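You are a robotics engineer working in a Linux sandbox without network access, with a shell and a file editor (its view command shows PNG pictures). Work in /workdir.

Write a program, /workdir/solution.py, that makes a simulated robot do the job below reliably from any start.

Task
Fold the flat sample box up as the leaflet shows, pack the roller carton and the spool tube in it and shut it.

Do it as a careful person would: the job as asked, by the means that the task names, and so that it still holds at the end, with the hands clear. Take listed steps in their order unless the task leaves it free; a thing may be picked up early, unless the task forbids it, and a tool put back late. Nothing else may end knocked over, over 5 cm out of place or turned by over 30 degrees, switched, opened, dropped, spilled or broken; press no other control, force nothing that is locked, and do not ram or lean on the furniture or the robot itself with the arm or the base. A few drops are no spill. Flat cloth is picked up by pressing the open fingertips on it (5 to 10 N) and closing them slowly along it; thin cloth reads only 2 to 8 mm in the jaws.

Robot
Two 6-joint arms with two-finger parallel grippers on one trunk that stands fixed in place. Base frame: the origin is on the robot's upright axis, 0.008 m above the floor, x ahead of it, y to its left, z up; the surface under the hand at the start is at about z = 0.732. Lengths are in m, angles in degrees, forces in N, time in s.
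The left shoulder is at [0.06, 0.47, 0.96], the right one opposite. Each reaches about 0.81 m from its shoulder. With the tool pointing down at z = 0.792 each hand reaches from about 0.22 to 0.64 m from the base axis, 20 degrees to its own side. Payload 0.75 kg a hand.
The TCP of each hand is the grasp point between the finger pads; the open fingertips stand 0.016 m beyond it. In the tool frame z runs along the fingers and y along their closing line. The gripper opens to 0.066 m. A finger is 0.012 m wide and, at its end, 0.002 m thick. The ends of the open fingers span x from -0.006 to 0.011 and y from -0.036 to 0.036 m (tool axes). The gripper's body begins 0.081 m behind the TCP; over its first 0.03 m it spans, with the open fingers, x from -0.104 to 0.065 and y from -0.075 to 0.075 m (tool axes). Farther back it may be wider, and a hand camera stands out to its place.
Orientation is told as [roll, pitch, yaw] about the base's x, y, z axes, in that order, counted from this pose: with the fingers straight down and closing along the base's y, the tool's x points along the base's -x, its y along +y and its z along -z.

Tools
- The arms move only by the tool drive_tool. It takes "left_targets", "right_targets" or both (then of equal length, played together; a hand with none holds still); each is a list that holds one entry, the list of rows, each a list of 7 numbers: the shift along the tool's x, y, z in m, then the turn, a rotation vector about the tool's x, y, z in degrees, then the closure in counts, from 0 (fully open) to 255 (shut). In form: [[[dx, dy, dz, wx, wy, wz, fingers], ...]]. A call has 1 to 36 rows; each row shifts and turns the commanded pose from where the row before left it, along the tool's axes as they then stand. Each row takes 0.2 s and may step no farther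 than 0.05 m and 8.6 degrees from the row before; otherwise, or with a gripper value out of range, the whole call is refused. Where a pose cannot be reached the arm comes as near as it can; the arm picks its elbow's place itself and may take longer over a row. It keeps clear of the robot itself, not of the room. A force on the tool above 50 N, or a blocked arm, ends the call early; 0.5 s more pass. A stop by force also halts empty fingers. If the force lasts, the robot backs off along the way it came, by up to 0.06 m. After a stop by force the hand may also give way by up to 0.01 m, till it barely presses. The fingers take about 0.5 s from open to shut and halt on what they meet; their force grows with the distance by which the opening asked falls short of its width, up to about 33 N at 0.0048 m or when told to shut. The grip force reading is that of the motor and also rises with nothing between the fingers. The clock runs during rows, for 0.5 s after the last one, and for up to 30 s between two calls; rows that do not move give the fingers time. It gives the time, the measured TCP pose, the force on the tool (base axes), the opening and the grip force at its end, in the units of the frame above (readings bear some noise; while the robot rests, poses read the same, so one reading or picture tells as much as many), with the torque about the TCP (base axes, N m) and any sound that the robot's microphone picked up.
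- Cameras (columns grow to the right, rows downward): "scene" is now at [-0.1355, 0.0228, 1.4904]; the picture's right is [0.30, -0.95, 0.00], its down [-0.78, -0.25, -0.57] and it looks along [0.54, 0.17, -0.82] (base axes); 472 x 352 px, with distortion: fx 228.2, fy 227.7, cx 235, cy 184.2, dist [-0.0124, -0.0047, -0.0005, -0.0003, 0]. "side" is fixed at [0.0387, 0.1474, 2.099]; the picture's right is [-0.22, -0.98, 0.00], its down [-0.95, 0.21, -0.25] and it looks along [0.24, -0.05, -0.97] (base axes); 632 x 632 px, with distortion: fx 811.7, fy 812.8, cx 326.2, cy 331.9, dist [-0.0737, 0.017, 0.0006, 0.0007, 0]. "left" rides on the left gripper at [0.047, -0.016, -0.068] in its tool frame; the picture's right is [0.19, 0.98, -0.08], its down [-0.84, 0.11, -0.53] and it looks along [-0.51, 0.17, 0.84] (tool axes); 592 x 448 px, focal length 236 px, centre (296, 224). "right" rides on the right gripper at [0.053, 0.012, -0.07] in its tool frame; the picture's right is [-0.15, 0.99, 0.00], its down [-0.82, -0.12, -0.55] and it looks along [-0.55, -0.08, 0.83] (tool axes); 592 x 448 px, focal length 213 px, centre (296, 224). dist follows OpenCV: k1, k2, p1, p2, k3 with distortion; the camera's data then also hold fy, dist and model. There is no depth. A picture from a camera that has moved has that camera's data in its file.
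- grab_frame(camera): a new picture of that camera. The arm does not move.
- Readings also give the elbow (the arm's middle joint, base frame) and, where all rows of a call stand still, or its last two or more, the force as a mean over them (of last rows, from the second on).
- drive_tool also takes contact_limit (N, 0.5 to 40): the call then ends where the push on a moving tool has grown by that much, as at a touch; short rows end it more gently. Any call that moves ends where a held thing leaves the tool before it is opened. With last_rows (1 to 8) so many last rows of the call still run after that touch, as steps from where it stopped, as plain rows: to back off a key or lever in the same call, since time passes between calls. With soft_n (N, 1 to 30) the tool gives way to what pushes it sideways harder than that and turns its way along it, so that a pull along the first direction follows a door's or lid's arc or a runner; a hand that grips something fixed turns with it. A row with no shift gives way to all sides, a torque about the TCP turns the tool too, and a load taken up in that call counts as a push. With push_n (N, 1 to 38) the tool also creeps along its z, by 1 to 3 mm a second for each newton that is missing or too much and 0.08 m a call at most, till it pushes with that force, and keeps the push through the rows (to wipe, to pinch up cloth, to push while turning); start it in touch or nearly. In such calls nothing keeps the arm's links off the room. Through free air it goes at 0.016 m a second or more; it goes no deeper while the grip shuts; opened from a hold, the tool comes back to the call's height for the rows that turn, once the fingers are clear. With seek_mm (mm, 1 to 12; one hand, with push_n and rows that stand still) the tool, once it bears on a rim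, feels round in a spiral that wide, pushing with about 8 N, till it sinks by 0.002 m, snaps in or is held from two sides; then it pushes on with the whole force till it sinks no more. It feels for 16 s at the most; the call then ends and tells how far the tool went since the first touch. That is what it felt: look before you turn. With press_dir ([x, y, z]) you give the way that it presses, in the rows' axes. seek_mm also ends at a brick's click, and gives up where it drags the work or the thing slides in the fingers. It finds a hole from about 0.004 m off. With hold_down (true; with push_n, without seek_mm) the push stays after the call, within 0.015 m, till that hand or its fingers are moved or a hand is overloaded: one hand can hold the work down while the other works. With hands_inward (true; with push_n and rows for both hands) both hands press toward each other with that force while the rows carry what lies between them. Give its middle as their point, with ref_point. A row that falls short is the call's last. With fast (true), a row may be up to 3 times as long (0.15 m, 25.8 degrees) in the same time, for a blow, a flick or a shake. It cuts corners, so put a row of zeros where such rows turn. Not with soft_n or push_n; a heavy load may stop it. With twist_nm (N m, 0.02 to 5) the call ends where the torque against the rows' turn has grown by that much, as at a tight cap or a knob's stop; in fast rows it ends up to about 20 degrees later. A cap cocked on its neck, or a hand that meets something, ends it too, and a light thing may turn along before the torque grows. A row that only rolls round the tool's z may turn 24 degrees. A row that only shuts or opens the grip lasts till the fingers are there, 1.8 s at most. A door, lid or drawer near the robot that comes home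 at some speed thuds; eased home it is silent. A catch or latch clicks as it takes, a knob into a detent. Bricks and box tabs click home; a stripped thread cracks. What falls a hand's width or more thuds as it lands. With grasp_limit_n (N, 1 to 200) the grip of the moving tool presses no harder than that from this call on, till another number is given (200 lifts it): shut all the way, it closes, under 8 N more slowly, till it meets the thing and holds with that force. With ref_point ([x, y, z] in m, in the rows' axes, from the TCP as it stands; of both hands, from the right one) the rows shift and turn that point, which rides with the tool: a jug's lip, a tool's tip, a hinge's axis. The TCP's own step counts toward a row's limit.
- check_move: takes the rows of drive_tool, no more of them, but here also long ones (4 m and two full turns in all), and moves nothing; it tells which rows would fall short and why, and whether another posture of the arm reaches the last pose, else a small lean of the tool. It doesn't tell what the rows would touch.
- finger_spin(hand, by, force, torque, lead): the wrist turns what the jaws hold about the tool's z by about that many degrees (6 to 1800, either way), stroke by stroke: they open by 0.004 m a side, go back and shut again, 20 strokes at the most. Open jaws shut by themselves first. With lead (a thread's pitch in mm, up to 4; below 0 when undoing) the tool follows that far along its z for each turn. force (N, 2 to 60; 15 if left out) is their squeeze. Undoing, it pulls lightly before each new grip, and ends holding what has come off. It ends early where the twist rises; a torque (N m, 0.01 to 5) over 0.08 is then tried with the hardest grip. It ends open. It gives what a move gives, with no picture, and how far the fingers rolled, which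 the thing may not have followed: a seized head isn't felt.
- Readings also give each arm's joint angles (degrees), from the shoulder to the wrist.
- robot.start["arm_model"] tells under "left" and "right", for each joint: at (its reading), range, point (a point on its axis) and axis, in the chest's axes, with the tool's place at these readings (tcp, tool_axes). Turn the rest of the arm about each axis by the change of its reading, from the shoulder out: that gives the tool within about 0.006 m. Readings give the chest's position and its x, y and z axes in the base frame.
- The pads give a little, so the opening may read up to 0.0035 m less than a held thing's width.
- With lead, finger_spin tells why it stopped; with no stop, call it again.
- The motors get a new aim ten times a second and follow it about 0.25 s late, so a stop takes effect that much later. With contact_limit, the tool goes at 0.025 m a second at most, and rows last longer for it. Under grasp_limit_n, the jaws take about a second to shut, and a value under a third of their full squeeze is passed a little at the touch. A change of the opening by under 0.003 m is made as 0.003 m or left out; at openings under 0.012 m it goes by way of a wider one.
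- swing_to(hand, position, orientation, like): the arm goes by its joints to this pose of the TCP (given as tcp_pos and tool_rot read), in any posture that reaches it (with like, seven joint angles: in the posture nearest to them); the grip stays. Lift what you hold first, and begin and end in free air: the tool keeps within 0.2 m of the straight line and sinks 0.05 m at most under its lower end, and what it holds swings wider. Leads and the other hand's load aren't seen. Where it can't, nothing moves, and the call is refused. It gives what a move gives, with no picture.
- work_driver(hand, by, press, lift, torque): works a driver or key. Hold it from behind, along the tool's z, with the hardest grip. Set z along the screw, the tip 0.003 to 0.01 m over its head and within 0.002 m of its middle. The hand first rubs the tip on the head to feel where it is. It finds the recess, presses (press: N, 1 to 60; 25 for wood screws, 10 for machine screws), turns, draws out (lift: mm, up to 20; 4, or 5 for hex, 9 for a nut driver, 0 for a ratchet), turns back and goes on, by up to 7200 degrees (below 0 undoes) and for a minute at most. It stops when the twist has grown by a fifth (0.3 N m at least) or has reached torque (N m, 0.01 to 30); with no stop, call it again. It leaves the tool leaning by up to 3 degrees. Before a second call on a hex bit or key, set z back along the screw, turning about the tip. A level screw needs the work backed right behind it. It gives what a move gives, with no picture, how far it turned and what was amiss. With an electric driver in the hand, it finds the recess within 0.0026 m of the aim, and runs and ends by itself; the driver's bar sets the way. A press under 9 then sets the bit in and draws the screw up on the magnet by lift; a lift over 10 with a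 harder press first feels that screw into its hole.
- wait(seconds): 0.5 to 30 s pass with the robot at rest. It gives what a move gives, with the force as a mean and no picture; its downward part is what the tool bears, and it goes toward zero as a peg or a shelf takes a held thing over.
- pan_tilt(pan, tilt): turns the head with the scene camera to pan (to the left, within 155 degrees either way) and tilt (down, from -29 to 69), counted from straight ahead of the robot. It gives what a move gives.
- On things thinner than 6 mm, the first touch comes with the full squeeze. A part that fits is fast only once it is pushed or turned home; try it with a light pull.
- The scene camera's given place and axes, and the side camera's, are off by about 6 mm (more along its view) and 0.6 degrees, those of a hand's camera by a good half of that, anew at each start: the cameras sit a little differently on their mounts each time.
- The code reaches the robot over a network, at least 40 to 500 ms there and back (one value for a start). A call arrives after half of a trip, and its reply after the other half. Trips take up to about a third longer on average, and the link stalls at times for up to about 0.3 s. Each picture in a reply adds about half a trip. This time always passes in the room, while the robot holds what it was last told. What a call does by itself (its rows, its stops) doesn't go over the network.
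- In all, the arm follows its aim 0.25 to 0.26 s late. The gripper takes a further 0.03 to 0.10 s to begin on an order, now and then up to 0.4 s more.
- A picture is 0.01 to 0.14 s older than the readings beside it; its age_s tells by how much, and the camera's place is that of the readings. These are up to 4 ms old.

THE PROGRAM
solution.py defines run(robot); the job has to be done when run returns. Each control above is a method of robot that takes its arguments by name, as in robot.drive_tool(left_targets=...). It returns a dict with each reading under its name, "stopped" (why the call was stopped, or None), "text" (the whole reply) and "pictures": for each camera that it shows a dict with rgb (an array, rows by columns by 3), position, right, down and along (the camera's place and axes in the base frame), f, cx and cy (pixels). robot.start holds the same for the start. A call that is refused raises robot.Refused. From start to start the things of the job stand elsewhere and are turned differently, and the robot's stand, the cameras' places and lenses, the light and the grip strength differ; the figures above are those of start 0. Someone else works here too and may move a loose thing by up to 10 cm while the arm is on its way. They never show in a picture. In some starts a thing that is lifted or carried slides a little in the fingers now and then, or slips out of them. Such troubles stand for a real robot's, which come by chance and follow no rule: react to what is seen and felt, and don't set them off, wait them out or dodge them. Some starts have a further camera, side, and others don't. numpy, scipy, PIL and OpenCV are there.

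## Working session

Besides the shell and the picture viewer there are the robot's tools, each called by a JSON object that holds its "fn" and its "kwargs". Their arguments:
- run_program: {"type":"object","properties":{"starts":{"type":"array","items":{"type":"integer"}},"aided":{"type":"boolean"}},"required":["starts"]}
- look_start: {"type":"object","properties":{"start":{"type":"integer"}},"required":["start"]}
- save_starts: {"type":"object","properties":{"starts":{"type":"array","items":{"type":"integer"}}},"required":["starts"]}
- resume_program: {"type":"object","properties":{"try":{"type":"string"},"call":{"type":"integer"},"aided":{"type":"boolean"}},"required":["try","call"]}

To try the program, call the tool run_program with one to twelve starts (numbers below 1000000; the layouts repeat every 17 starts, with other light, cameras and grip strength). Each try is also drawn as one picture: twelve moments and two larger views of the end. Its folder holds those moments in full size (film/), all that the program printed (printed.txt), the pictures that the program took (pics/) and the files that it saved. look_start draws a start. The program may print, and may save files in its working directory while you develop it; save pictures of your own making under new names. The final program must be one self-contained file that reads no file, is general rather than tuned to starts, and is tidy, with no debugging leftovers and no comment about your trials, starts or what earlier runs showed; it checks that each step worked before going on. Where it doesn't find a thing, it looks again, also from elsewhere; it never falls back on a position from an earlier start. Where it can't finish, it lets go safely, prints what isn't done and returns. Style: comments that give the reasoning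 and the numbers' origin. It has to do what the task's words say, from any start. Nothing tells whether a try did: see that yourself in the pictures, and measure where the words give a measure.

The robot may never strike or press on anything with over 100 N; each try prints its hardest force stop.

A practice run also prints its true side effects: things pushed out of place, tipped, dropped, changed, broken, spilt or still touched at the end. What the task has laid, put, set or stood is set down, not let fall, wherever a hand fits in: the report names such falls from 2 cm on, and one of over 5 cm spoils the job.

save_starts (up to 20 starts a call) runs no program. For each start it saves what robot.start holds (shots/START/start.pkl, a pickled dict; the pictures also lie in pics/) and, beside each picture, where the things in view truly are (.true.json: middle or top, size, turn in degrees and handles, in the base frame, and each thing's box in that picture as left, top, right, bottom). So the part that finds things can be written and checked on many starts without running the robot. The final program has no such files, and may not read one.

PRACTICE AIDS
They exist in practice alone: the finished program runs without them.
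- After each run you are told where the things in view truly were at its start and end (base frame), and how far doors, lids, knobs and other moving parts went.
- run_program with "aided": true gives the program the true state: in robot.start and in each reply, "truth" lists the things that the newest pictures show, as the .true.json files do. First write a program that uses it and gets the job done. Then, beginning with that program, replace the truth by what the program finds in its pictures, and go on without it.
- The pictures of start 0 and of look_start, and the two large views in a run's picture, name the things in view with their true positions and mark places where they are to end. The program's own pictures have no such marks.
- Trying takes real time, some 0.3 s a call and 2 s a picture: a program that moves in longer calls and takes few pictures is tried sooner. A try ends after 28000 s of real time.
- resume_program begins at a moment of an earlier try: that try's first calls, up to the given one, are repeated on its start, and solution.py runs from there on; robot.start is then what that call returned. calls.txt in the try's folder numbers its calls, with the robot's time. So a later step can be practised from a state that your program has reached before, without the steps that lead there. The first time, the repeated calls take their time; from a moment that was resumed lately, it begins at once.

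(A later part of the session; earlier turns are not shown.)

```bash
cd /workdir && cat src/e_look.py | tail -n +151
```

```text
        for _ in range(3):
            if len(seeds) < 4:
                break
            seed = max(seeds[::1 + len(seeds) // 100], key=lambda s: (np.linalg.norm(seeds - s, axis=1) < 0.04).sum())
            near = np.linalg.norm(ground[:, :2] - seed, axis=1) < 0.15
            if self.fit_item(name, view, view.rays[near], votes[near], seed):
                return True
            seeds = seeds[np.linalg.norm(seeds - seed, axis=1) > 0.06]
        return False

    def fit_item(self, name, view, rays, votes, seed):
        pic, height, planes = view.pic, self.bench(), solid(item_corners(name))

        def covered(place):
            R = rz(place[2])
            return np.isfinite(solid_hits([(planes, 0)], (pic.eye - [*place[:2], height]) @ R, rays @ R))
        starts = [[*placed(np.array([along, 0, 0]), (*seed, turn), 0)[:2], turn]
                  for turn in np.arange(0, 180, 15) * DEG for along in (-0.04, 0, 0.04)]
        starts.sort(key=lambda place: -votes[covered(place)].sum())
        place, score = max((climb(lambda p: votes[covered(p)].sum(), s, [0.012, 0.012, 12 * DEG], 5) for s in starts[:4]),
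                           key=lambda found: found[1])
        whole = cv2.contourArea(cv2.convexHull(np.float32(pic.project(placed(item_corners(name), place, height))))) / view.step ** 2
        self.last = (score / max(covered(place).sum(), 1), covered(place).sum() / whole)
        fits = covered(place).sum() > 0.5 * whole and score > 0.4 * covered(place).sum()
        if fits:
            self.put_item(name, place)
        return fits

    def find_box(self, view, turns):
        """Seeks the box, folded as it is, all over the bench in a fixed camera's picture."""
        est, i = self.est, self.est.at["place"]
        place, contrast = view.find_outline(view.pic.warmth / 0.15, functools.partial(card_outline, est, view.pic),
                                            est.box_pose()[0][2], turns)
        if contrast > 0.42:
            est.reset(i, place, [0.012, 0.012, 3 * DEG])
        return contrast > 0.42

    def match_silhouettes(self, views, creases):
        """Finds the box's place and these creases' angles roughly, however wrong they were."""
        est, votes = self.est, []
        for view in views:
            vote = 2 * view.of(est.card_mask(view.pic)) - 1
            vote[(self.off_bench(view.on_level(self.bench())) > 0) & (vote > 0)] = 0.1       # the floor is brown too
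            vote[np.isfinite(solid_hits([(s, 0.004) for s in self.obstacles.values()], view.pic.eye, view.rays))] = 0
            near = np.linalg.norm(np.cross(unit(view.rays), est.box_pose()[0] - view.pic.eye), axis=1) < 0.38
            keep = np.flatnonzero(near & (vote != 0))[::3]
            votes.append((view.pic.eye, view.rays[keep], vote[keep]))
        i = np.array([*est.at["place"], *(est.at[c] for c in creases)])
        before, steps = est.x[i], np.array([0.016, 0.016] + [6 * DEG] * (1 + len(creases)))
        pinned = any(self.aim(hand).push.any() for hand in HANDS)

        def score(x):
            est.x[i] = x
            frames = est.frames()
            return (sum(v[np.isfinite(card_hits(frames, eye, rays).min(0))].sum() for eye, rays, v in votes)
                    - 2 * np.log1p(((x - before) / steps) ** 2).sum() - 200 * pinned * (((x - before) / steps)[:3] ** 2).sum())
        x, best = climb(score, before, steps, 3)
        for k in range(3, len(x)):
            x = max([x] + [np.r_[x[:k], a * DEG, x[k + 1:]] for a in range(0, 111, 10)], key=score)
        x, best = climb(score, x, steps / 2, 3)
        if best > score(before) + 25:
            est.reset(i, x, np.maximum(np.sqrt(est.P[i, i]), steps / 3))

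    def try_fit(self, views):
        """Fits the edges in the pictures; takes that back unless most of them agree."""
        est = self.est
        before, agree, total = (est.x.copy(), est.P.copy()), 0, 0
        for view in views:
            share, count = est.fit(view.pic)
            agree, total = agree + share * count, total + count
        self.last = agree / max(total, 1)
        if agree <= 0.6 * total:
            est.x, est.P = before
        return agree > 0.6 * total

    def look(self, *cameras):
        """A last correction from close by. Such a picture may show too little of the box to
        fit it, so the head camera has the say on whether the box is still there."""
        before = self.est.box_pose()[0]
        views = [self.view(camera) for camera in cameras]
        self.est.loosen_box()
        seen = self.try_fit(views) or self.try_fit([self.view("scene")])
        if not seen or np.linalg.norm(self.est.box_pose()[0] - before) > 0.015:
            raise Stuck("the box is not where it was")

    def viewpoint(self, hand, target, distance, lean, heading, spin):
        """The pose that has the target in the half of the hand's picture that the fingers leave free."""
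        away = math.atan2(*(target - SHOULDER[hand])[1::-1]) + heading * DEG
        axes = rz(away) @ ry(-lean * DEG) @ rz(spin * DEG - away) @ DOWN
        sight = axes[:, 2]
        axes = axes @ ry(12 * DEG)
        return Pose(target - distance * sight - axes @ self.est.mount[hand][0], axes, OPEN)

    def go_and_view(self, hand, target, distance=0.29, lean=15, spin=None):
        """Takes the hand's camera to where it sees the target about as asked."""
        def pose(_, farther, *way):
            return self.viewpoint(hand, target, distance + farther, *way)

        def dislike(_, farther, its_lean, heading, its_spin):
            turn = abs(math.sin(its_spin * DEG)) if spin is None else abs(wrap((its_spin - spin) * DEG))
            return 2 * farther + abs(its_lean - lean) / 150 + abs(heading) / 400 + 0.2 * turn + 0.08 * np.linalg.norm(
                rotvec(self.aim(hand).axes.T @ rz(its_spin * DEG) @ DOWN))
        self.travel(hand, pose(*self.choose(
            "look from above", itertools.product([hand], (0, 0.06), (0, 15, 30, 45, 55), (0, -40, 40), range(0, 360, 30)),
            lambda *way: [(pose(*way), self.est.frames())], (), [self.aim(other(hand))], dislike)))
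        return self.view(hand)

    def inspect(self, hand, y=-20):
        """Finds the box and its crease angles anew, from above this place on its middle line."""
        est = self.est
        unsure = [c for c in CREASES if est.doubt(c) > 5]
        for lean in (15, 0, 35):
            middle, axes = est.box_pose()
            height = max(0.02, (card_points(est.frames())[:, 2].max() - middle[2]) / 3)
            views = [self.go_and_view(hand, middle + axes @ [0, y * MM, height], lean=lean), self.view("scene")]
            before = (est.x.copy(), est.P.copy())
            est.loosen_box()
            self.match_silhouettes(views, unsure)
            if self.try_fit(views):
                return
            est.x, est.P = before
            self.find_box(views[1], est.x[est.at["box"][5]] / DEG + np.arange(-42, 43, 6))
            unsure = [c for c in CREASES if c in unsure or est.angle(c) > 5]
        raise Stuck("the box cannot be made out")

    def calibrate(self, hand, ways):
        """Looks at the flat blank from several sides, which tells the arm's errors."""
        self.take_turn(hand)
        fingers_seen = False
        for way in ways:
            middle, axes = self.est.box_pose()
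            view = self.go_and_view(hand, middle + axes[:, 1] * (0.04 if hand == "left" else -0.07), *way)
            fingers_seen = fingers_seen or self.est.fit_fingers(view.pic)
            if not self.try_fit([self.view("scene")]):
                self.inspect(hand)
            else:
                self.try_fit([view])

    def survey(self):
        """With the hands drawn back, the head camera shows all that is on the bench."""
        for hand in HANDS:
            self.swing(hand, PARKED[hand])
        for pan in (0, -25, 25):
            self.call("pan_tilt", pan=pan, tilt=55)
            self.call("wait", seconds=1)
            view = self.view("scene")
            if self.find_box(view, range(-180, 180, 6)) and self.try_fit([view]):
                break
        else:
            raise Stuck("the flat box is not to be seen")
        view = View(view.pic, self.est.robot_solids("scene"), view.step)
        foot, _ = view.find_outline(view.pic.light / 0.4, functools.partial(rim, LEAFLET, 10), self.bench(), range(-90, 91, 6))
        self.obstacles["leaflet"] = solid(placed(np.r_[LEAFLET, LEAFLET[:2] + [0.19, 0, 0]], foot, self.bench()))
        beside = placed(card_outline(self.est, view.pic, 0.025)[1], self.place(), self.bench())
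        self.bench_edges = bench_outline(view, placed(EDGE_POINT, self.place(), 0), beside, self.bench())
        self.calibrate("left", [(0.32, 15, 0), (0.24, 30, -60), (0.22, 15, 30)])
        for name in ITEMS:
            self.locate(name)

    def locate(self, name):
        """Seeks an item with the head camera, and failing that with a hand's, all over the bench."""
        self.park(self.busy)
        self.take_turn("left")
        if self.find_item(name, self.view("scene")):
            return
        spots = [self.items[name][0][:2]] if name in self.items else []
        for spot in spots + [self.place()[:2], (0.28, 0.22), (0.52, 0.22), (0.4, 0.42), (0.26, 0), (0.58, 0)]:
            if any(self.find_item(name, view()) for view in (
                    lambda: self.go_and_view("left", np.array([*spot, self.bench()])), lambda: self.view("scene"))):
                return
        raise Stuck("the " + name + " is not to be seen")
```

```bash
cd /workdir && head -270 src/f_fold.py
```

```text
# ---------------------------------------------------------------- folding

SIDES = ((1, "+"), (-1, "-"))
FLIPS = (1, -1)          # the two ways round in which a hand can take the same hold
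KEEPS = 0.58             # the share of a bend that a crease keeps, when it is held for some seconds
# How far ahead the box lies: the far side is in reach only when the box is near, and the hand
# clears the robot's deck at the near side only when the box is far.
NEAR, MIDWAY, FAR = 0.32, 0.355, 0.385
OVERBEND = 130           # a crease goes no farther than 135 degrees


def press(newtons):
    return (0, 0, -newtons)


def carried(pose, here, there):
    """The pose of a hand that goes with the box from one place to another."""
    turn = rz(there[2] - here[2])
    return Pose([*there[:2], 0] + turn @ (pose.tip - [*here[:2], 0]), turn @ pose.axes, pose.opening, turn @ pose.push)


class Folder(Surveyor):
    """The leaflet's steps. Each goes by the crease angles as last seen, so it can be tried again."""

    def __init__(self, robot):
        super().__init__(robot)
        self.aside, self.slips = 0.0, 0

    def require(self, **least):
        for crease, degrees in least.items():
            if self.est.angle(crease) < degrees:
                raise Stuck(f"the {crease} stays at {self.est.angle(crease):.0f} degrees")

    def rolled(self):
        return self.est.angle("top") + self.est.angle("inner")

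    def shape(self, place=None, **degrees):
        """The panels' frames as they are, but for these creases and, if given, the box's place."""
        angles = {**self.est.angles(), **{c: a * DEG for c, a in degrees.items()}}
        x, y, yaw = self.place() if place is None else place
        return folded(angles, np.array([x, y, self.bench() + CARD / 2]), rz(yaw))

    def raised_sides(self):
        """Those that are steep enough for a finger to get under them."""
        return [side for side in ("side+", "side-") if self.est.angle(side) > 27]

    def station(self, x):
        """Where the box is worked on: between the shoulders, this far ahead."""
        return np.array([x, self.aside, 0])

    def choose_station(self):
        """Square before the robot, or as little aside as keeps the blank 20 mm off the leaflet."""
        def room(aside):
            return min(from_solid(self.obstacles["leaflet"], placed(EDGE_POINT, (FAR, aside, 0), self.bench())).min(), 0.02)
        self.aside = max(np.arange(-8, 9) * 0.005, key=lambda aside: room(aside) - abs(aside) / 4)

    def pinch(self, hand, pose):
        self.move(0.05, rest=4, grasp_limit_n=HARD, **{hand: [pose, pose.but(opening=SHUT)]})
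        if not 0.8 * MM < self.est.opening[hand] < CARD + 3 * MM:
            raise Stuck("the fingers have missed the card")

    def slide(self, hand, place):
        """Takes the box, which this hand has by a side, to (x, y, yaw). That side is lifted a
        little, as the soft arm would trail far behind if it pressed the card on the bench."""
        here, pose = self.place(), self.aim(hand).but()
        if not np.allclose(place, here):
            way = [carried(pose, here, at).but(2 * MM * EZ) for at in np.linspace(here, place, 5)]
            self.move(0.06, rest=1, **{hand: way + [carried(pose, here, place)]})
            self.est.x[self.est.at["place"]] = place
            self.est.loosen_box()

    def tipped(self, pose, y, degrees, place=None):
        """The pose of a hand that goes with the box as that tips about a line across it at y (mm)."""
        R, t = self.shape(place)["bottom"]
        turn, pivot = rot(degrees * DEG * R[:, 0]), t + y * MM * R[:, 1]
        return Pose(pivot + turn @ (pose.tip - pivot), turn @ pose.axes, pose.opening)

    def bring(self, place, slack=1.0):
        """Fetches the box to (x, y, yaw) by a side, as nearly as there is room for."""
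        for wider in (1, 2, 3):
            if (abs(wrap(place - self.place())) < max(slack, wider) * np.array([0.008, 0.011, 3 * DEG])).all():
                return
            for hand in HANDS:
                if self.aim(hand).push.any():
                    self.withdraw(hand, 0.07)
            angles = {side: self.est.angle(side) for side in self.raised_sides()}
            try:
                hand, _, goal = self.take_side(angles, HANDS, place)
            except Cramped:
                return
            self.slide(hand, goal)
            self.withdraw(hand, opening=0.04)
            for side, angle in angles.items():
                self.est.expect(side, angle, 3)
            self.inspect(hand)

    def best_place(self, x, options, path_of, touched, dislike=None, holding=(), trouble=0.0):
        """Where, near the station x, a step has the most room. The box may stay where it is if
        that adds less risk than the trouble of moving it."""
        here, least = self.place(), 1e9

        def ease(place, start=self.station(x)):
            nonlocal least
            self.est.x[self.est.at["place"]] = place
            card = card_points(self.est.frames())
            gaps = [from_solid(planes, card).min() for planes in self.obstacles.values()]
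            gaps.append(0.035 - self.off_bench(card[CARD_PANEL == 0]).max())
            cost = 3 * np.linalg.norm((place - start) * [1, 1, 0.25]) + np.exp(-np.array(gaps) / (6 * MM)).sum()
            cost += self.safest(options, path_of, touched, [carried(p, here, place) for p in holding], dislike,
                                least + trouble + 0.01 - cost)[1]
            least = min(least, cost)
            return -cost
        place, best = climb(ease, self.station(x), [0.012, 0.012, 4 * DEG], 1)
        return here if ease(here, here) > best - trouble else place

    def arrange(self, what, x, options, path_of, touched, dislike=None):
        """Chooses a way of doing a step, after moving the box if that is worth it."""
        options = list(options)
        if self.raised_sides() and self.safest(options, path_of, touched, (), dislike, 0.5)[0] is None:
            self.bring(self.best_place(x, options, path_of, touched, dislike, trouble=0.4))
        return self.choose(what, options, path_of, touched, (), dislike)

    def bear_down(self, hand, pose, newtons):
        self.move(0.05, **{hand: [pose.but(5 * MM * EZ)] + [pose.but(push=press(k * newtons)) for k in (0, 0.3, 0.6, 1)]})

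    def lever(self, x, sides):
        """One stroke at a side that lies too flat for a finger to get under it. One finger pins
        the bottom 12 mm from the crease, the other squeezes the side's cut edge, and the hand
        tilts inward, so no net force shoves the light blank."""
        def span(side):
            return (12 + 48 * math.cos(self.est.angle(side) * DEG)) * MM

        def pose(side, flip, along, lean, tilt, width, height=0, inset=12):
            _, at, out, _ = PANELS[side]
            hinge = np.cross(out, EZ)
            axes = rot(tilt * DEG * hinge) @ rot(lean * DEG * out) @ aimed(-EZ, flip * out)
            height += 1.5 + 5 * abs(math.sin(lean * DEG))
            return on_panel(self.est.frames()["bottom"], at / MM - inset * out + along * hinge + height * EZ, axes, width, -flip)

        def path(_, top, side, *hold):
            return [(pose(side, *hold, tilt, OPEN if tilt < 0 else span(side) - 2 * MM),
                     self.shape(**{side: self.est.angle(side) + max(tilt, 0)})) for tilt in (-3, top / 2, top)]

        def dislike(hand, top, side, flip, along, lean):
            return ((40 - top) / 20 + abs(along) / 500 + abs(lean) / (40 if self.est.angle(side) < 8 else 200)
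                    + 0.2 * (hand != self.busy))
        # Tilted by over 40 degrees, the sharp fingertip would dig into the card.
        hand, top, *hold = self.arrange(
            "lever up a side", x, itertools.product(HANDS, (40, 32), sides, FLIPS, (-50, -25, 0, 25, 50), (0, -10, 10, -20, 20)),
            path, ("bottom", *sides), dislike)
        angle, width = self.est.angle(hold[0]), span(hold[0])
        self.take_turn(hand)
        self.travel(hand, pose(*hold, -3.5, OPEN, 18 + 48 * math.sin(angle * DEG), 14))
        self.look(hand)
        # The pinning finger slides while the jaws close, so it presses hard only after that.
        self.bear_down(hand, pose(*hold, -3.5, OPEN, 0, 14), 10)
        self.move(0.05, rest=2, **{hand: pose(*hold, -3.5, width + MM, 0, 13).but(push=press(10))})
        self.move(0.05, rest=3, **{hand: [pose(*hold, -2, width + MM, 0, 13).but(push=press(n)) for n in (25, 40)]})
        # The arm gives more in some postures than in others; the pin needs a true 30 N.
        pin = np.clip(40 + (30 - self.force[hand][2]) / 0.7, 35, 65)

        def stroke(tilt, share=1):
            return pose(*hold, tilt, width - (1.5 + 0.1 * tilt) * MM).but(opening=width - 16 * MM, push=press(share * pin))
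        grip = 9 + 3 * min(self.slips, 3)
        self.move(0.05, grasp_limit_n=grip, **{hand: [stroke(tilt) for tilt in [-2] * 7 + list(range(0, 21, 4))]})
        # From here on the press adds to the squeeze, and would pull the pin along.
        self.move(0.05, rest=12, grasp_limit_n=grip - 4,
                  **{hand: [stroke(tilt, 1.3 - tilt / 60) for tilt in range(24, top + 1, 4)]})
        self.move(0.05, **{hand: stroke(20, 0.25)})
        self.move(0.05, grasp_limit_n=HARD,
                  **{hand: [pose(*hold, 15, opening, height) for opening, height in ((width - 4 * MM, 3), (OPEN, 6))]})
        self.withdraw(hand)
        self.est.expect(hold[0], 0.6 * (angle + top - 5), 8)
        self.inspect(hand, 0)
        self.slips += self.est.angle(hold[0]) < angle + 5

    def take_side(self, sides, hands, goal, bend=90, partners=(), places=(-40, -20, 0, 20, 40), height=16, tip=(0, 0), **later):
        """Squeezes a half-raised side upright between the fingers, in a way that leaves room to
        bend it on, to slide the box to the goal, and to tip it or to set later crease angles there. Gives
        the hand, its pose for any angle of the side, and how far it can take the box."""
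        def pose(side, flip, along, lean, angle, opening=SHUT, place=None):
            _, at, out, _ = PANELS[side]
            return on_panel(self.shape(place, **{side: angle})[side], at / MM + height * out + along * EY,
                            rz(lean * DEG) @ aimed(-out, flip * EZ), opening)

        def astride(side, *hold):
            outward = 0.024 * math.cos(self.est.angle(side) * DEG)
            return pose(side, *hold, 90, 0.024 + 1.8 * outward).but(
                self.est.box_pose()[1] @ PANELS[side][2] * outward - 0.6 * outward * EZ)

        def path(_, share, side, *hold):
            there = here + share * miss
            stops = [(here, 90), (here, bend), ((here + there) / 2, 90), (there, 90)]
            return ([(astride(side, *hold), self.shape())]
                    + [(pose(side, *hold, angle, CARD, at), self.shape(at, **{side: angle})) for at, angle in stops]
                    + [(self.tipped(pose(side, *hold, 90, CARD, there), *tip, there), self.shape(there, **{side: 90}, **later))])

        def dislike(hand, share, side, flip, along, lean):
            return 1.5 * (1 - share) + abs(along) / 300 + abs(lean) / 300 + 0.2 * (hand != self.busy)
        here, miss = self.place(), wrap(goal - self.place())
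        hand, share, *hold = self.choose(
            "take a side", itertools.product(hands, (1, 0.6, 0.3), sides, FLIPS, places, (0, -10, 10, -20, 20, -30, 30, -45, 45)),
            path, ("bottom", *sides), partners, dislike)
        self.take_turn(hand)
        self.travel(hand, astride(*hold).but((71 - height) * MM * EZ))
        self.look(hand)
        self.move(0.05, **{hand: astride(*hold)})
        self.move(0.025, rest=3, **{hand: pose(*hold, 90)})
        self.est.expect(hold[0], 88, 6)
        if not 0.8 * MM < self.est.opening[hand] < 10 * MM:
            raise Stuck("the fingers have missed a side")
        return hand, functools.partial(pose, *hold), here + share * miss

    def raise_side(self, to_do):
        """Levers up a side, whichever has more room, until it can be pinched and overbent. The
        first is done where the blank lies; from then on it is a handle to move the blank by."""
        for _ in range(8):
            low = [side for side in ("side+", "side-") if self.est.angle(side) < 62]
            if len(low) < to_do:
                return
            side = max(low, key=self.est.angle)
            x, next_x = (NEAR, FAR) if side == "side+" else (FAR, NEAR)
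            if side not in self.raised_sides():
                self.lever(x, [s for s in low if s == side or self.est.angle(side) < 8])
                continue
            hand, pose, goal = self.take_side([side], HANDS, self.station(next_x if len(low) > 1 else MIDWAY), OVERBEND)
            self.move(0.05, **{hand: [pose(110), pose(OVERBEND)]})
            self.call("wait", seconds=7)
            self.move(0.05, **{hand: [pose(110), pose(90)]})
            self.slide(hand, goal)
            self.est.expect(side, KEEPS * OVERBEND, 8)
            self.withdraw(hand, opening=0.045)
            self.inspect(hand)
        raise Stuck("a side does not stay up")

    def holding_down(self, hand, places, work):
        """How to stand both open fingertips on the flat card, at one of these places along its
        middle, clear of the other hand's work. Gives a function for that pose."""
        def pose(y, yaw, lean):
            return on_panel(self.est.frames()["bottom"], (0, y, 1.5 + 5 * abs(math.sin(lean * DEG))),
                            rz(yaw * DEG) @ ry(lean * DEG) @ DOWN, 0.04)
        flat = [n for n in NAMES if all(frames[n][0][2, 2] > 0.98 for _, frames in work)]
        work = [work[0], work[len(work) // 2], work[-1]]
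        _, *hold = self.choose(
            "hold the box down", itertools.product([hand], places, range(0, 360, 15), (0, -15, 15, -25, 25, -35, 35)),
            lambda _, *hold: [(pose(*hold), frames) for _, frames in work], flat, [p for p, _ in work],
            lambda _, y, yaw, lean: abs(lean) / 300 + places.index(y) / 10)
        return functools.partial(pose, *hold)

    def bend(self, hand, panel, grips, degrees, stands, x, places, newtons):
        """Pinches a free panel by its faces and turns it about its crease. Each grip is a point
        of the flat blank (mm) and the heading in which the fingers come to it. To gain room,
        the hand may also move a crease below: a stand gives its first and last angle."""
        def shape(stand, share):
            spans = {**stand, panel: (None, degrees)}
            return self.shape(**{c: b + (1 - share) * ((a or self.est.angle(c)) - b) for c, (a, b) in spans.items()})

        def pose(flip, grip, frames, opening=SHUT):
            return on_panel(frames[panel], (*grip[:2], 0), aimed(rz(grip[2] * DEG) @ EX, flip * EZ), opening)

        def astride(flip, grip, stand, back):
            axes = pose(flip, grip, shape(stand, 0)).axes
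            return Pose(pose(flip, grip, self.shape()).tip - back * axes[:, 2], axes, 0.03)

        def path(_, flip, grip, stand):
            shapes = [shape(stand, share) for share in np.linspace(0, 1, 6)]
            return [(astride(flip, grip, stand, 0.04), self.shape())] + [(pose(flip, grip, s, CARD), s) for s in shapes]
```

```bash
cd /workdir && tail -n +271 src/f_fold.py
```

```text
        def dislike(_, flip, grip, stand):
            return 0.08 * stands.index(stand)
        options, holder = list(itertools.product([hand], FLIPS, grips, stands)), other(hand)
        way = self.arrange("bend the " + panel, x, options, path, (panel,), dislike)
        if self.aim(holder).push.any():
            if self.safest(options, path, (panel,), [self.aim(holder)], dislike, self.risk(hand, path(*way), (panel,)) + 0.7)[0] is None:
                self.withdraw(holder, 0.07)
        if not self.aim(holder).push.any():
            down = self.holding_down(holder, places, path(*way))
            self.take_turn(holder)
            self.travel(holder, down().back(0.06))
            self.look(holder)
            self.bear_down(holder, down(), newtons)
        _, *hold, stand = self.choose("bend the " + panel, options, path, (panel,), [self.aim(holder)], dislike)
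        self.travel(hand, astride(*hold, stand, 0.04))
        self.look(hand)
        self.move(0.05, **{hand: astride(*hold, stand, 0)})
        self.pinch(hand, pose(*hold, shape(stand, 0)))
        self.move(0.06, **{hand: [pose(*hold, shape(stand, share)) for share in np.linspace(0, 1, 13)[1:]]})
        self.est.expect(panel, KEEPS * degrees, 8)
        self.call("wait", seconds=6)
        eased = {c: (b, a or self.est.angle(c)) for c, (a, b) in stand.items()}
        eased[panel] = (degrees, KEEPS * degrees + 3)
        self.move(0.06, **{hand: [pose(*hold, self.shape(**{c: a + k * (b - a) for c, (a, b) in eased.items()}))
                                  for k in np.linspace(0.2, 1, 5)]})
        self.withdraw(hand, opening=0.024)
        self.inspect(hand, 0.6 * PANELS[panel][1][1] / MM)
        self.require(**{panel: KEEPS * degrees - 18})

    def fold_ears(self, end):
        hand, way, places = ("left", 1, (-190, -220)) if end == "front" else ("right", -1, (150, 140))
        self.bring(self.station(MIDWAY), 3)
        for s, tag in SIDES:
            grips = [(s * 116, way * 105, (s > 0) * 180 + s * way * slant) for slant in (-10, 0, 15, 30)]
            stands = [{}, {"side" + tag: (85, 85)}, {"side" + tag: (95, 88)}]
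            if self.est.angle(end + " ear" + tag) < KEEPS * OVERBEND - 18:
                self.bend(hand, end + " ear" + tag, grips, OVERBEND, stands, MIDWAY, places, 12)
        self.withdraw(other(hand))

    def raise_front(self):
        """The right hand tips the blank by its far side, so that one finger of the left hand gets
        under the inner wall's edge. That finger walks the whole front up, close to the held side."""
        edge, tip = PANELS["inner"][3][:, 1].max() / MM - 2, (-160, 6)

        def shape(wall, roll, tilt):
            return self.shape(front=wall, top=0.6 * roll, inner=0.4 * roll)

        def pose(flip, x, heading, wall, roll, tilt):
            R, t = folded({"front": wall * DEG, "top": 0.6 * roll * DEG, "inner": 0.4 * roll * DEG})["inner"]
            # Until the panel is steeper than the finger, its edge rides on the finger's face.
            # The tip stays 6 mm over the bench, on which it would jam.
            slope = max(wall + roll, 90 - tilt) * DEG
            rim = R @ [x, edge, -1.5] + t / MM
            point = rim - min(27, (rim[2] - 4.5) / math.sin(slope)) * rx(slope) @ EY
            axes = rz(heading * DEG) @ rx(-tilt * DEG) @ aimed(-EZ, flip * EY)
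            # Of the roll's two creases, the one that gives first stays the softer one. That must be
            # the lower one, so the finger pushes near it and drags the wall straight.
            push = R @ ([0, np.interp(roll, (25, 50), (0, 7)), 11] if wall > 90 else [0, min(wall / 15 - 3, 0), min(wall / 8, 3)])
            frame = self.est.frames()["bottom"]
            return on_panel(frame, point, axes, 0.056 if wall < 15 else 0.036, flip).but(push=frame[0] @ push)

        def stages():
            wall, roll = max(self.est.angle("front"), 9), max(self.rolled(), 8)
            later = [(20, 12, 45), (35, 15, 45), (50, 15, 45), (65, 15, 40), (80, 15, 35), (90, 20, 30),
                     (92, 35, 30), (92, 50, 28), (92, 70, 25)]
            return [(wall, roll, 45)] + [(w, max(r, roll), tilt) for w, r, tilt in later if w > wall]

        def work(_, *grip):
            return [(pose(*grip, *s), shape(*s)) for s in stages()[:1] + stages()[::-3][::-1]]

        def dislike(_, flip, x, heading):
            return (60 - x) / 50 + abs(heading) / 100
        options = list(itertools.product(["left"], FLIPS, (60, 45, 30), (0, -20, 20)))
        touched = ("bottom", "front", "top", "inner", "front ear+", "front ear-")
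        _, hold, _ = self.take_side(["side+"], ["right"], self.best_place(FAR, options, work, touched, dislike), 90,
                                    [pose(1, 60, 0, *stages()[-1])], (-40, -20), tip=tip)
        self.slide("right", self.best_place(FAR, options, work, touched, dislike, [self.aim("right")], 0.4))
        _, *grip = self.choose("raise the front wall", options, work, touched, [self.aim("right")], dislike)
        outward = self.est.box_pose()[1][:, 1]
        self.travel("left", pose(*grip, *stages()[0]).but(0.035 * outward + 0.02 * EZ))
        self.look(*HANDS)
        first, *path = [pose(*grip, *s) for s in stages()]
        self.move(0.04, left=first.but(0.035 * outward), right=self.tipped(hold(90), tip[0], tip[1] * (self.est.angle("front") < 9)))
        self.move(0.03, left=first.but())
        self.move(0.03, left=first, right=[hold(92), hold(92).but(push=press(25))])
        for crease, angle in (("front", 50), ("top", 20), ("inner", 6)):
            self.est.expect(crease, angle, 8)
        self.move(0.05, rest=10, left=path, right=[hold(92).but(push=press(25) - [0.5, 0.5, 0] * p.push) for p in path])
        self.move(0.06, left=[p.but() for p in path[::-1][:7]], right=hold(90).but(push=press(10)))
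        self.withdraw("left")
        self.withdraw("right", 0.06, 0.04)
        self.est.expect("side+", KEEPS * OVERBEND, 3)
        self.take_turn("left")
        self.inspect("left", 40)
        self.require(front=30)

    def raise_back(self):
        """The left hand tips the box forward, so that the right one can take the flap by its
        faces. A push would fold the lid's crease, the weaker one. So the flap is pulled up and
        over, and bent back a little: both keep the lid straight."""
        def shape(back, lid, flap):
            return self.shape(back=back, lid=lid, flap=flap)

        def pose(flip, slant, y, back, lid, flap, pull=0):
            frames = shape(back, lid, flap)
            return on_panel(frames["flap"], (1.2 * slant, y, 0), aimed(rz(slant * DEG) @ EY, flip * EZ),
                            SHUT).but(push=-pull * frames["lid"][0][:, 1])

        def astride(*grip):
            """Where the flap is once the box is tipped. The lid then sags by 3 degrees."""
            back, lid, flap = map(self.est.angle, ("back", "lid", "flap"))
            return self.tipped(pose(*grip, -280, back + tip[1] / 6, lid, flap), *tip).but(opening=0.06)
        # The flap has to be 0.1 m high for the hand's rail to clear the bench.
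        tip = (74, min(self.est.angle("back") * 0.6 + self.est.angle("lid") * 0.45 - 18, 0))
        rise = [(21, 8, -10, 3), (30, 12, -10, 7), (45, 12, -8, 8), (60, 12, -5, 8), (75, 12, 0, 7), (93, 12, 0, 7)]
        fall = [(80, 8, 0, 2), (68, 5, 0, 0), (56, 3, 0, 0)]

        def work(_, *grip):
            return [(p, shape(*rise[0][:3])) for p in (astride(*grip).back(0.045), astride(*grip))] + [
                (pose(*grip, -280, *s), shape(*s[:3])) for s in rise]

        def dislike(_, flip, slant):
            return abs(slant) / 200
        options, touched = list(itertools.product(["right"], FLIPS, (0, -10, -20, -30, -40))), ("lid", "flap")
        _, hold, goal = self.take_side(["side-"], ["left"], self.best_place(FAR, options, work, touched, dislike, trouble=0.4),
                                       places=(0, 20), tip=tip)
        self.slide("left", goal)
        _, *grip = self.choose("raise the back", options, work, touched, (), dislike)
        down = self.holding_down("left", (-10, 10), work("right", *grip))
        self.travel("right", astride(*grip).back(0.045))
        self.look(*HANDS)
        self.move(0.04, rest=2, left=[self.tipped(hold(90), tip[0], k * tip[1]) for k in (0.5, 1)])
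        self.move(0.04, right=astride(*grip))
        self.pinch("right", astride(*grip).but(opening=0.02))
        self.withdraw("left", 0.07, 0.03)
        self.travel("left", down().back(0.1))
        rise = [s for s in rise if s[0] > self.est.angle("back")] or rise[-1:]
        self.move(0.06, left=down().back(0.035))
        self.move(0.04, left=down().but(5 * MM * EZ), right=pose(*grip, -280, *rise[0][:3]))
        self.bear_down("left", down(), 36)
        for crease, angle in (("back", 46), ("lid", 6), ("flap", 0)):
            self.est.expect(crease, angle, 8)
        path = [pose(*grip, -280, *s) for s in rise]
        self.move(0.05, right=path, left=[down().but(push=press(36) - [0.5, 0.5, 0] * p.push) for p in path])
        for _, tag in SIDES:
            self.est.expect("back ear" + tag, 85, 4)
        self.call("wait", seconds=20)
        self.move(0.06, right=[pose(*grip, -280, *s) for s in fall], left=down().but(push=press(30)))
        self.withdraw("right", opening=0.03)
        self.take_turn("right")
        self.inspect("right", -100)
        self.require(back=25)

    def fold_wings(self):
        """Wings and flap are bent only a little past square: their spring holds the lid shut."""
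        jobs = [("wing" + tag, [(s * 106, y, 90 + s * slant) for slant in (25, 35, 45, 60) for y in (-228, -205)],
                 [{}, {"back": (None, 55)}]) for s, tag in SIDES]
        jobs.append(("flap", [(1.1 * slant, -280, 90 + slant) for slant in (0, -20, -30, -40, -50)],
                     [{"back": (None, a)} for a in (50, 40, 30, 20, 12)]))
        for panel, grips, stands in jobs:
            if self.est.angle(panel) < KEEPS * 103 - 18:
                self.bend("right", panel, grips, 103, stands, FAR, (10, 25), 28)
        self.withdraw("left", 0.08)
        self.bring(np.array([FAR, 0, -5 * DEG]), 2.5)

    def on_inner_wall(self, wall, roll, axes, opening, finger, x=0):
        """One fingertip on the outside of the inner wall, 13 mm short of its edge, with the
        front wall at one angle and the two creases above it at another, taken together."""
        R, t = folded({"front": wall * DEG, "top": roll * DEG / 2, "inner": roll * DEG / 2})["inner"]
        point = R @ [x, 163, -1.5] + t / MM
        push = R[:, 2] * (1.5 + roll / 20) if roll <= 90 else (0, (roll - 90) / 25, -8)
        frame = self.est.frames()["bottom"]
        return on_panel(frame, point, axes, opening, finger).but(push=frame[0] @ push)

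    def roll_front(self):
        """While a side leans outward, its ear sticks up and jams the inner wall. So the right
        hand holds the far side upright, and the left one's spare finger pushes the near side in."""
        hand, x = "left", -47

        def pose(flip, wall, roll, heading, dip, lean, opening):
            """One finger on the inner wall; the other lies toward this heading, and dips."""
            closing = rz(heading * DEG) @ ry(dip * DEG) @ EX
            along = rot(lean * DEG * closing) @ rz(heading * DEG) @ ry(dip * DEG) @ -EZ
            if opening is None:
                opening = (86 + x) / math.cos(dip * DEG) * MM
            return self.on_inner_wall(wall, roll, aimed(along, flip * closing), opening, -flip, x)

        def stages():
            wall, roll = self.est.angle("front"), min(self.rolled(), 135)
            later = [(88, 60, 180, 25, 15, OPEN), (88, 72, 180, 25, 10, OPEN), (88, 80, 180, 25, 10, None),
                     (88, 80, 180, 25, 10, None), (88, 100, 180, 20, 5, None), (88, 120, 180, 12, 0, None),
                     (88, 135, 180, 5, 0, None), (88, 135, 180, 0, 0, OPEN), (88, 135, 150, -4, 0, OPEN),
                     (88, 135, 120, -8, 0, OPEN), (88, 135, 90, -12, 0, OPEN), (90, 135, 90, -12, 0, 0.042),
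                     (90, 150, 90, -12, 0, 0.036)]
            return [(wall - 8, roll - 8, 180, 25, 20, OPEN)] + [
                (w + r - max(r, roll), max(r, roll), *rest)
                for w, r, *rest in [((wall + 88) / 2, (roll + 60) / 2, 180, 25, 20, OPEN)] + later]

        def work(_, flip):
            return [(pose(flip, *s), self.shape(front=s[0], top=s[1] / 2, inner=s[1] / 2)) for s in stages()[::2]]
        options = list(itertools.product([hand], FLIPS))
        touched = ("bottom", "front", "top", "inner", "front ear+", "front ear-", "side-")
        _, hold, _ = self.take_side(["side+"], ["right"], self.best_place(FAR, options, work, touched), 90,
                                    [pose(1, *stages()[-1])], (-40, -20))
        self.slide("right", self.best_place(FAR, options, work, touched, holding=[self.aim("right")]))
        self.move(0.05, right=hold(89).but(push=press(14)))
        _, flip = self.choose("roll the front wall", options, work, touched, [self.aim("right")])
        self.travel(hand, pose(flip, *stages()[0]).but(0.02 * EZ))
        self.look("right", hand)
        path = [pose(flip, *s) for s in stages()]
        for crease, angle in (("front", 50), ("top", 53), ("inner", 53)):
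            self.est.expect(crease, angle, 8)
        self.move(0.04, **{hand: path})
        # The hand leans, so that the squeeze lifts the inner wall's tabs over the bottom to their slots.
        home = pose(flip, 90, 180, 90, -12, 0, 0.017)
        self.sounds.clear()
        self.move(0.02, rest=2, **{hand: home.but(opening=SHUT, push=press(3))})
        self.move(0.02, right=hold(91).but(push=press(14)))
        for grip, newtons in ((12, 15), (12, 30), (12, 45), (8, 45), (5, 30)):
            self.move(0.02, rest=3, grasp_limit_n=grip, **{hand: home.but(opening=SHUT, push=press(newtons))})
        if "click" in "".join(self.sounds):
            for crease in ("front", "top", "inner", "side+", "side-", "front ear+", "front ear-"):
                self.est.expect(crease, 89.5, 6 if crease == "front" else 2)
        self.withdraw(hand, 0.06, 0.03)
        self.withdraw("right", 0.06, 0.03)
        self.take_turn(hand)
        self.inspect(hand, 30)
        self.require(front=80)

    def lock_front(self):
        """Rolls the wall over, and then presses its top so that the tabs are fully home."""
        if self.est.angle("front") < 80:
            self.bring(self.station(MIDWAY), 4)
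            self.roll_front()

        def pose(_, flip, lean):
            return on_panel(self.est.frames()["bottom"], (0, 70.8, 50), rx(lean * DEG) @ aimed(-EZ, flip * EX), 0.05)
        self.take_turn("left")
        way = self.choose("press the front wall", itertools.product(["left"], FLIPS, (0, -10)),
                          lambda *way: [(pose(*way), self.shape())], NAMES, dislike=lambda _, flip, lean: -lean / 50)
        self.travel("left", pose(*way).but(0.03 * EZ))
        self.look("left")
        self.move(0.03, rest=10, left=[pose(*way).but(push=press(newtons)) for newtons in (0, 15, 35)])
        self.withdraw("left")
        for crease in ("front", "top", "inner", "side+", "side-", "front ear+", "front ear-"):
            self.est.expect(crease, 89.5, 2)
```

```bash
cd /workdir && cat src/g_pack.py
```

```text
# ---------------------------------------------------------------- packing and shutting

def outside(frames, panel, x, y):
    """A point (mm, as on the flat blank) of a panel's outer face, and the way out from it."""
    R, t = frames[panel]
    return t + R @ [x * MM, y * MM, -CARD / 2], -R[:, 2]


def spanning(first, second, flip, roll):
    """The pose with one fingertip on each of two faces. The fingers point as far down as they
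    can, and are then rolled about the line between their tips."""
    closing = unit(second[0] - first[0])
    along = rot(roll * DEG * closing) @ unit(closing * closing[2] - EZ)
    # A finger's end is 10 mm wide, so one corner touches before its middle does.
    a, b = (p + n * 5 * MM * abs(n @ np.cross(closing, along)) for p, n in (first, second))
    closing = unit(b - a)
    axes = aimed(along - closing * (along @ closing), flip * closing)
    return Pose((a + b) / 2 - 3.4 * MM * axes[:, 0], axes, np.linalg.norm(b - a))


class Job(Folder):

    def carry(self, name, goals, height, lift):
        """Takes an item across its width and sets it down at the best of these places."""
        width = ITEMS[name][1]

        def pose(flip, lean, tilt, along, place, level, opening=min(width + 0.024, OPEN)):
            above = 6 + 5 * abs(math.sin(lean * DEG)) + opening / MM / 3 * abs(math.sin(tilt * DEG))
            return on_panel((rz(place[2]), np.array([*place[:2], level])), (along, 0, above),
                            rx(tilt * DEG) @ ry(lean * DEG) @ aimed(-EZ, flip * EY), opening)

        def path(grip, goal):
            ends = pose(*grip, *self.items[name]), pose(*grip, goal, height, width + 0.01)
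            return [ends[0], *(ends[0].toward(ends[1], k).but(lift * EZ) for k in np.linspace(0, 1, 4)), ends[1]]

        def awkward(flip, lean, tilt, along):
            return abs(lean) / 200 + abs(tilt) * width + abs(along) / 100
        for _ in range(4):
            frames, planned = self.est.frames(), self.items[name][0]
            grips = {h: sorted((self.risk(h, [(pose(*g, *self.items[name]), frames)], (name, "bottom"), (), 2.5) + awkward(*g), g)
                               for g in itertools.product(FLIPS, (0, -15, 15, -30, 30, -37, 37, -45, 45), (0, -12, 12, -22, 22), (0, -22, 22)))
                     for h in HANDS}
            ways = [(h, g, k, turn) for h in HANDS for cost, g in grips[h][:20] if cost < 2.5
                    for k in range(len(goals)) for turn in (0, math.pi)]
            hand, grip, k, turn = self.choose(
                "carry the " + name, ways, lambda _, g, k, turn: [(p, frames) for p in path(g, goals[k] + [0, 0, turn])],
                (name, "bottom"), dislike=lambda _, g, k, turn: awkward(*g) + k / 40)
            self.take_turn(hand)
            self.travel(hand, pose(*grip, *self.items[name]).back(0.09))
            if self.still_there(name, hand, planned):
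                self.move(0.06, rest=2, **{hand: pose(*grip, *self.items[name]).but(0.028 * EZ)})
                if self.still_there(name, hand, planned):
                    break
        else:
            raise Stuck("the " + name + " is not where it was")
        first, *rest = path(grip, goals[k] + [0, 0, turn])
        self.move(0.04, rest=1, **{hand: [first.but(0.024 * EZ), first]})
        # Light card, so a light grip: 8 N carries it with a wide margin.
        self.move(0.05, rest=8, grasp_limit_n=8, **{hand: first.but(opening=SHUT)})
        try:
            for leg, speed in ((rest[:1], 0.05), (rest[1:-1], 0.1), (rest[-1:], 0.05)):
                if abs(self.est.opening[hand] - width) > 0.007:
                    raise Stuck("the " + name + " is not in the fingers")
                self.move(speed, rest=1, go_on=0, **{hand: [p.but(opening=SHUT) for p in leg]})
        finally:
            self.put_item(name, np.array([*self.tip(hand)[:2], goals[k][2]]))
        self.withdraw(hand, lift + 0.01, width + 0.01)

    def still_there(self, name, hand, planned):
        """Looks at an item from close by; if it has gone, seeks it."""
        if not self.find_item(name, self.view(hand)):
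            self.park(hand)
            self.locate(name)
            return False
        change = self.items[name][0] - planned
        change[2] = wrap(2 * change[2]) / 2
        self.put_item(name, planned + change)
        return (abs(change) < [0.02, 0.02, 15 * DEG]).all()

    def set_aside(self, name, zone):
        """Puts an item on a free spot of the bench, outside this outline and in easy reach."""
        edge, place = rim(item_corners(name)[[0, 2, 6, 4]], 6, 0)[0], self.items[name][0]
        spots = np.mgrid[0.26:0.7:0.02, -0.1:0.6:0.02, 0:math.pi:30 * DEG].reshape(3, -1).T
        points = np.array([placed(edge, spot, self.bench()) for spot in spots])
        second, = set(ITEMS) - {name}
        reach = np.linalg.norm(spots[:, :2] - SHOULDER["left"][:2], axis=1)
        room = np.min([clearance(zone, points), clearance(placed(item_corners(second), *self.items[second]), points),
                       -self.off_bench(points).max(1), points[..., 0].min(1) - 0.2, reach - 0.2,
                       [from_solid(self.obstacles["leaflet"], p).min() - 0.04 for p in points]], 0)
        cost = 10 * np.maximum(0.05 - room, 0) + np.linalg.norm(spots[:, :2] - place[:2], axis=1) + 1.5 * np.maximum(reach - 0.55, 0)
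        order = np.argsort(cost)
        self.carry(name, spots[np.r_[order[:16], order[16:256:8]]], self.bench(), 0.032)
        self.locate(name)

    def make_room(self):
        """Moves the items out of the way that the blank will take."""
        self.choose_station()
        # The hand that raises the front needs 60 mm of clear bench before the inner wall's edge.
        needed = np.r_[EDGE_POINT, brick((20, 90), (235,), (0,))]
        zone = np.vstack([placed(EDGE_POINT, self.place(), 0)] + [placed(needed, self.station(x), 0) for x in (NEAR, FAR)])
        for name in ITEMS:
            if clearance(zone, placed(rim(item_corners(name)[[0, 2, 6, 4]], 6, 0)[0], *self.items[name])) < 0.015:
                self.set_aside(name, zone)

    def first_side(self):
        self.calibrate("right", [(0.32, 15, 0), (0.24, 30, 60)])
        for hand, s in (("right", 1), ("left", -1)):
            self.calibrate(hand, [(0.2, 30, 90 * s), (0.21, 45, -30 * s), (0.21, 15, 150 * s)])
        self.raise_side(2)

    def second_side(self):
        """The blank now lies where the rest is done, so the arms' errors are taken there too."""
        for hand in (self.busy, other(self.busy)):
            s = 1 if hand == "right" else -1
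            self.calibrate(hand, [(0.2, 0, -30 * s), (0.2, 15, 90 * s)])
        self.raise_side(1)

    def pack(self, name, y):
        """Lays an item across the box, clear of where the wings and the flap will come down."""
        def packed():
            middle, axes = self.est.box_pose()
            corners = (placed(item_corners(name), *self.items[name]) - middle) @ axes
            return (abs(corners[:, :2] - [0, -2 * MM]) < [0.073, 0.059]).all() and abs(corners[:, 1].mean() - y * MM) < 0.014
        for _ in range(3):
            middle, axes = self.est.box_pose()
            if not packed():
                try:
                    self.carry(name, [np.array([*(middle + y * MM * axes[:, 1])[:2], self.place()[2]])], self.bench() + CARD, 0.064)
                except Cramped:
                    self.set_aside(name, card_points(self.est.frames()))
            self.inspect(self.busy, 0)
            if not self.find_item(name, self.view(self.busy)):
                self.locate(name)
            if packed():
                return
        raise Stuck("the " + name + " does not lie flat in the box")

    def on_wing(self, s, flip, roll, back, lid, wing, squeeze=0):
        """One fingertip on the lid and the other on a wing, near its free edge."""
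        frames = self.shape(back=back, lid=lid, **{"wing+": wing, "wing-": wing})
        pose = spanning(outside(frames, "lid", s * (56 - wing / 4), -222),
                        outside(frames, "wing+" if s > 0 else "wing-", s * 111, -222), flip, s * roll)
        return pose.but(push=frames["bottom"][0] @ [-s * squeeze, 0, 0] + 2.5 * frames["lid"][0][:, 2]), frames

    def tuck_wings(self):
        """The wings meet the sides when the lid is at 44 degrees, and pass inside them only
        while both are pushed past square. The two hands' pushes cancel, so the box stays put."""
        goal = np.array([MIDWAY, 0, -18 * DEG])
        _, hold, _ = self.take_side(["side-"], ["left"], goal, places=(20,), height=38, back=90, lid=44)
        self.slide("left", goal)
        self.move(0.05, left=hold(90).but(push=press(15)))

        def rise(flip, last_roll):
            back, lid = self.est.angle("back"), self.est.angle("lid")
            stages = [(back, lid)] + [(max(b, back), max(l, lid)) for b, l in ((60, 12), (75, 15), (88, 18), (90, 32), (90, 44))]
            return [self.on_wing(1, flip, np.interp(b + l, (45, 90, 134), (72, 58, last_roll)), b, l, 45) for b, l in stages]
        touched = ("lid", "wing+", "wing-")
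        _, *far = self.choose("raise the lid", itertools.product(["right"], FLIPS, (35, 45)),
                              lambda _, *way: rise(*way) + [self.on_wing(1, *way, 90, 62, 100)], touched)
        start = rise(*far)[0][0]
        self.travel("right", start.back(0.025), touched)
        self.look(*HANDS)
        path = [pose for pose, _ in rise(*far)]
        self.est.expect("back", 90, 2)
        self.est.expect("lid", 42, 3)
        self.move(0.05, right=path)
        self.withdraw("left", 0.07, 0.024)
        _, *near = self.choose("reach the near wing", itertools.product(["left"], FLIPS, (5, -5, 15)),
                               lambda _, *way: [self.on_wing(-1, *way, 90, *s) for s in ((43, 45), (34, 100), (62, 100))],
                               touched, self.on_wing(1, *far, 90, 62, 100)[:1])
        start = self.on_wing(-1, *near, 90, 43, 45)[0]
        self.travel("left", start.back(0.04))
        self.look(*HANDS)

        def together(*stages):
            self.move(0.03, rest=1, right=[self.on_wing(1, *far, 90, *s)[0] for s in stages],
                      left=[self.on_wing(-1, *near, 90, *s)[0] for s in stages])
        together((43, 45), (39, 65, 1), (34, 85, 4), (34, 103, 6), (46, 103, 6), (56, 103, 6))
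        if min(self.tip(hand)[2] - self.aim(hand).tip[2] for hand in HANDS) > 0.007:
            raise Stuck("a wing sits on a side")
        together((62, 98, 5), (62, 70))
        for crease, angle in (("lid", 62), ("wing+", 87), ("wing-", 87)):
            self.est.expect(crease, angle, 3)
        self.withdraw("left")

    def tuck_flap(self):
        """One finger lowers the lid while the other holds the flap past square. The right hand
        takes that push from behind the back wall."""
        def shape(lid, flap):
            return self.shape(back=90, lid=lid, flap=flap)

        def on_flap(flip, roll, lid, flap, squeeze=0, depth=26):
            frames = shape(lid, flap)
            pose = spanning(outside(frames, "lid", 0, -215), outside(frames, "flap", 0, -260.3 - depth), flip, roll)
            return pose.but(push=frames["bottom"][0] @ [0, -squeeze, -3 - 3 * (lid > 70)])

        def on_top(flip, roll, lid, newtons):
            """The second finger comes down on the front wall, so the lid ends flush with that."""
            frames = shape(lid, 90)
            return spanning(outside(frames, "lid", 0, -235), outside(frames, "lid", 0, -268), flip, roll).but(push=press(newtons))

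        def behind(flip, roll, newtons=0):
            frames = self.shape(back=90)
            return spanning(outside(frames, "back", -28, -108), outside(frames, "back", 28, -108),
                            flip, roll).but(push=newtons * frames["bottom"][0][:, 1])
        lid = self.est.angle("lid")
        _, *way = self.choose("tuck the flap in", itertools.product(["left"], FLIPS, (0, -15, 15, -30, 30)),
                              lambda _, *way: [(on_flap(*way, *s), shape(*s)) for s in ((lid, 50), (77, 103))], NAMES,
                              [self.aim("right")], lambda _, flip, roll: abs(roll) / 200)
        self.travel("left", on_flap(*way, lid, 50).but(0.03 * EZ))
        self.look("left")
        self.require(back=80, lid=54)
        lid = max(self.est.angle("lid"), 62)
        self.move(0.04, left=on_flap(*way, lid, 50))
        self.withdraw("right")
        _, *prop = self.choose("back the box", itertools.product(["right"], FLIPS, (50, 40, 60)),
                               lambda _, *prop: [(behind(*prop), self.shape(back=90))], NAMES, [self.aim("left")])
        self.travel("right", behind(*prop).back(0.03))
        self.look(*HANDS)
        self.move(0.04, right=behind(*prop))
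        stages = [(lid, 80, 4), (lid + 1, 103, 7), (70, 103, 7), (77, 101, 7)]
        self.move(0.03, left=[on_flap(*way, *s) for s in stages], right=[behind(*prop, s[2] + 3) for s in stages])
        self.move(0.03, left=[on_flap(*way, 79, 70, 0, 12), on_flap(*way, 80, 0, 0, 12)], right=behind(*prop, 2))
        self.move(0.03, rest=25, left=[on_top(*way, *s) for s in ((82, 4), (86, 6), (90, 8), (90, 16))],
                  right=[behind(*prop, newtons) for newtons in (2, 3, 5, 10)])
        self.est.expect("lid", 90, 6)
        self.est.expect("flap", 87, 6)
        self.withdraw("right")
        self.withdraw("left")

    def shut(self):
        for name in ITEMS:
            self.obstacles.pop(name, None)       # they lie below the rim, and go where the box goes
        if self.est.angle("back") < 75 or self.est.angle("lid") < 54:
            self.tuck_wings()
        self.tuck_flap()
        self.take_turn("left")
        self.inspect("left", 40)
        self.require(back=82, lid=84, flap=55)

    def let_go(self):
        """Sets down an item that is in the fingers, frees both hands and draws them back."""
        for hand in HANDS:
            pose = Pose(*self.est.hand_pose(hand), self.aim(hand).opening)
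            if np.linalg.norm(pose.tip - PARKED[hand].tip) < 0.03:
                continue
            if pose.opening == SHUT and any(np.linalg.norm(pose.tip[:2] - place[:2]) < 0.02 for place, _ in self.items.values()):
                with contextlib.suppress(Stuck):
                    self.move(0.03, contact_limit=8, **{hand: pose.but((self.bench() + 0.009 - pose.tip[2]) * EZ)})
            with contextlib.suppress(Stuck):
                self.withdraw(hand, 0.07, min(self.est.opening[hand] + 0.024, OPEN))
            self.swing(hand, self.aim(hand).but(max(self.bench() + 0.16 - self.aim(hand).tip[2], 0.02) * EZ))
            self.swing(hand, PARKED[hand])
        for crease in CREASES:
            if self.est.angle(crease) > 5:
                self.est.expect(crease, self.est.angle(crease), 8)

    def steps(self):
        return [("find the things on the bench", self.survey),
                ("clear the room that the blank needs", self.make_room),
                ("fold up the first side", self.first_side),
                ("fold up the second side", self.second_side),
                ("fold in the back ears", lambda: self.fold_ears("back")),
                ("fold in the front ears", lambda: self.fold_ears("front")),
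                ("fold up the front wall", self.raise_front),
                ("roll the front wall over into its slots", self.lock_front),
                ("fold up the back wall", self.raise_back),
                ("fold in the wings and the flap", self.fold_wings),
                ("pack the roller carton", lambda: self.pack("roller carton", 14)),
                ("pack the spool tube", lambda: self.pack("spool tube", -39)),
                ("shut the lid", self.shut)]

    def attempt(self, step, tries=4):
        """Does a step. After a mishap it lets go, looks at how things stand and tries again.
        Gives the last mishap if the step is still not done."""
        mishap = None
        for _ in range(tries):
            try:
                if mishap and self.bench_edges is not None:
                    self.inspect(self.busy)
                return step()
            except (Stuck, self.robot.Refused) as why:
                mishap = str(why)
                with contextlib.suppress(self.robot.Refused):
                    self.let_go()
        return mishap


def run(robot):
    job = Job(robot)
    steps = job.steps()
    for number, (_, step) in enumerate(steps):
        if mishap := job.attempt(step):
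            print(f"Stopped: {mishap}. Not done: {'; '.join(name for name, _ in steps[number:])}.")
            return
    job.let_go()
    print("The box is folded, packed and shut.")
```

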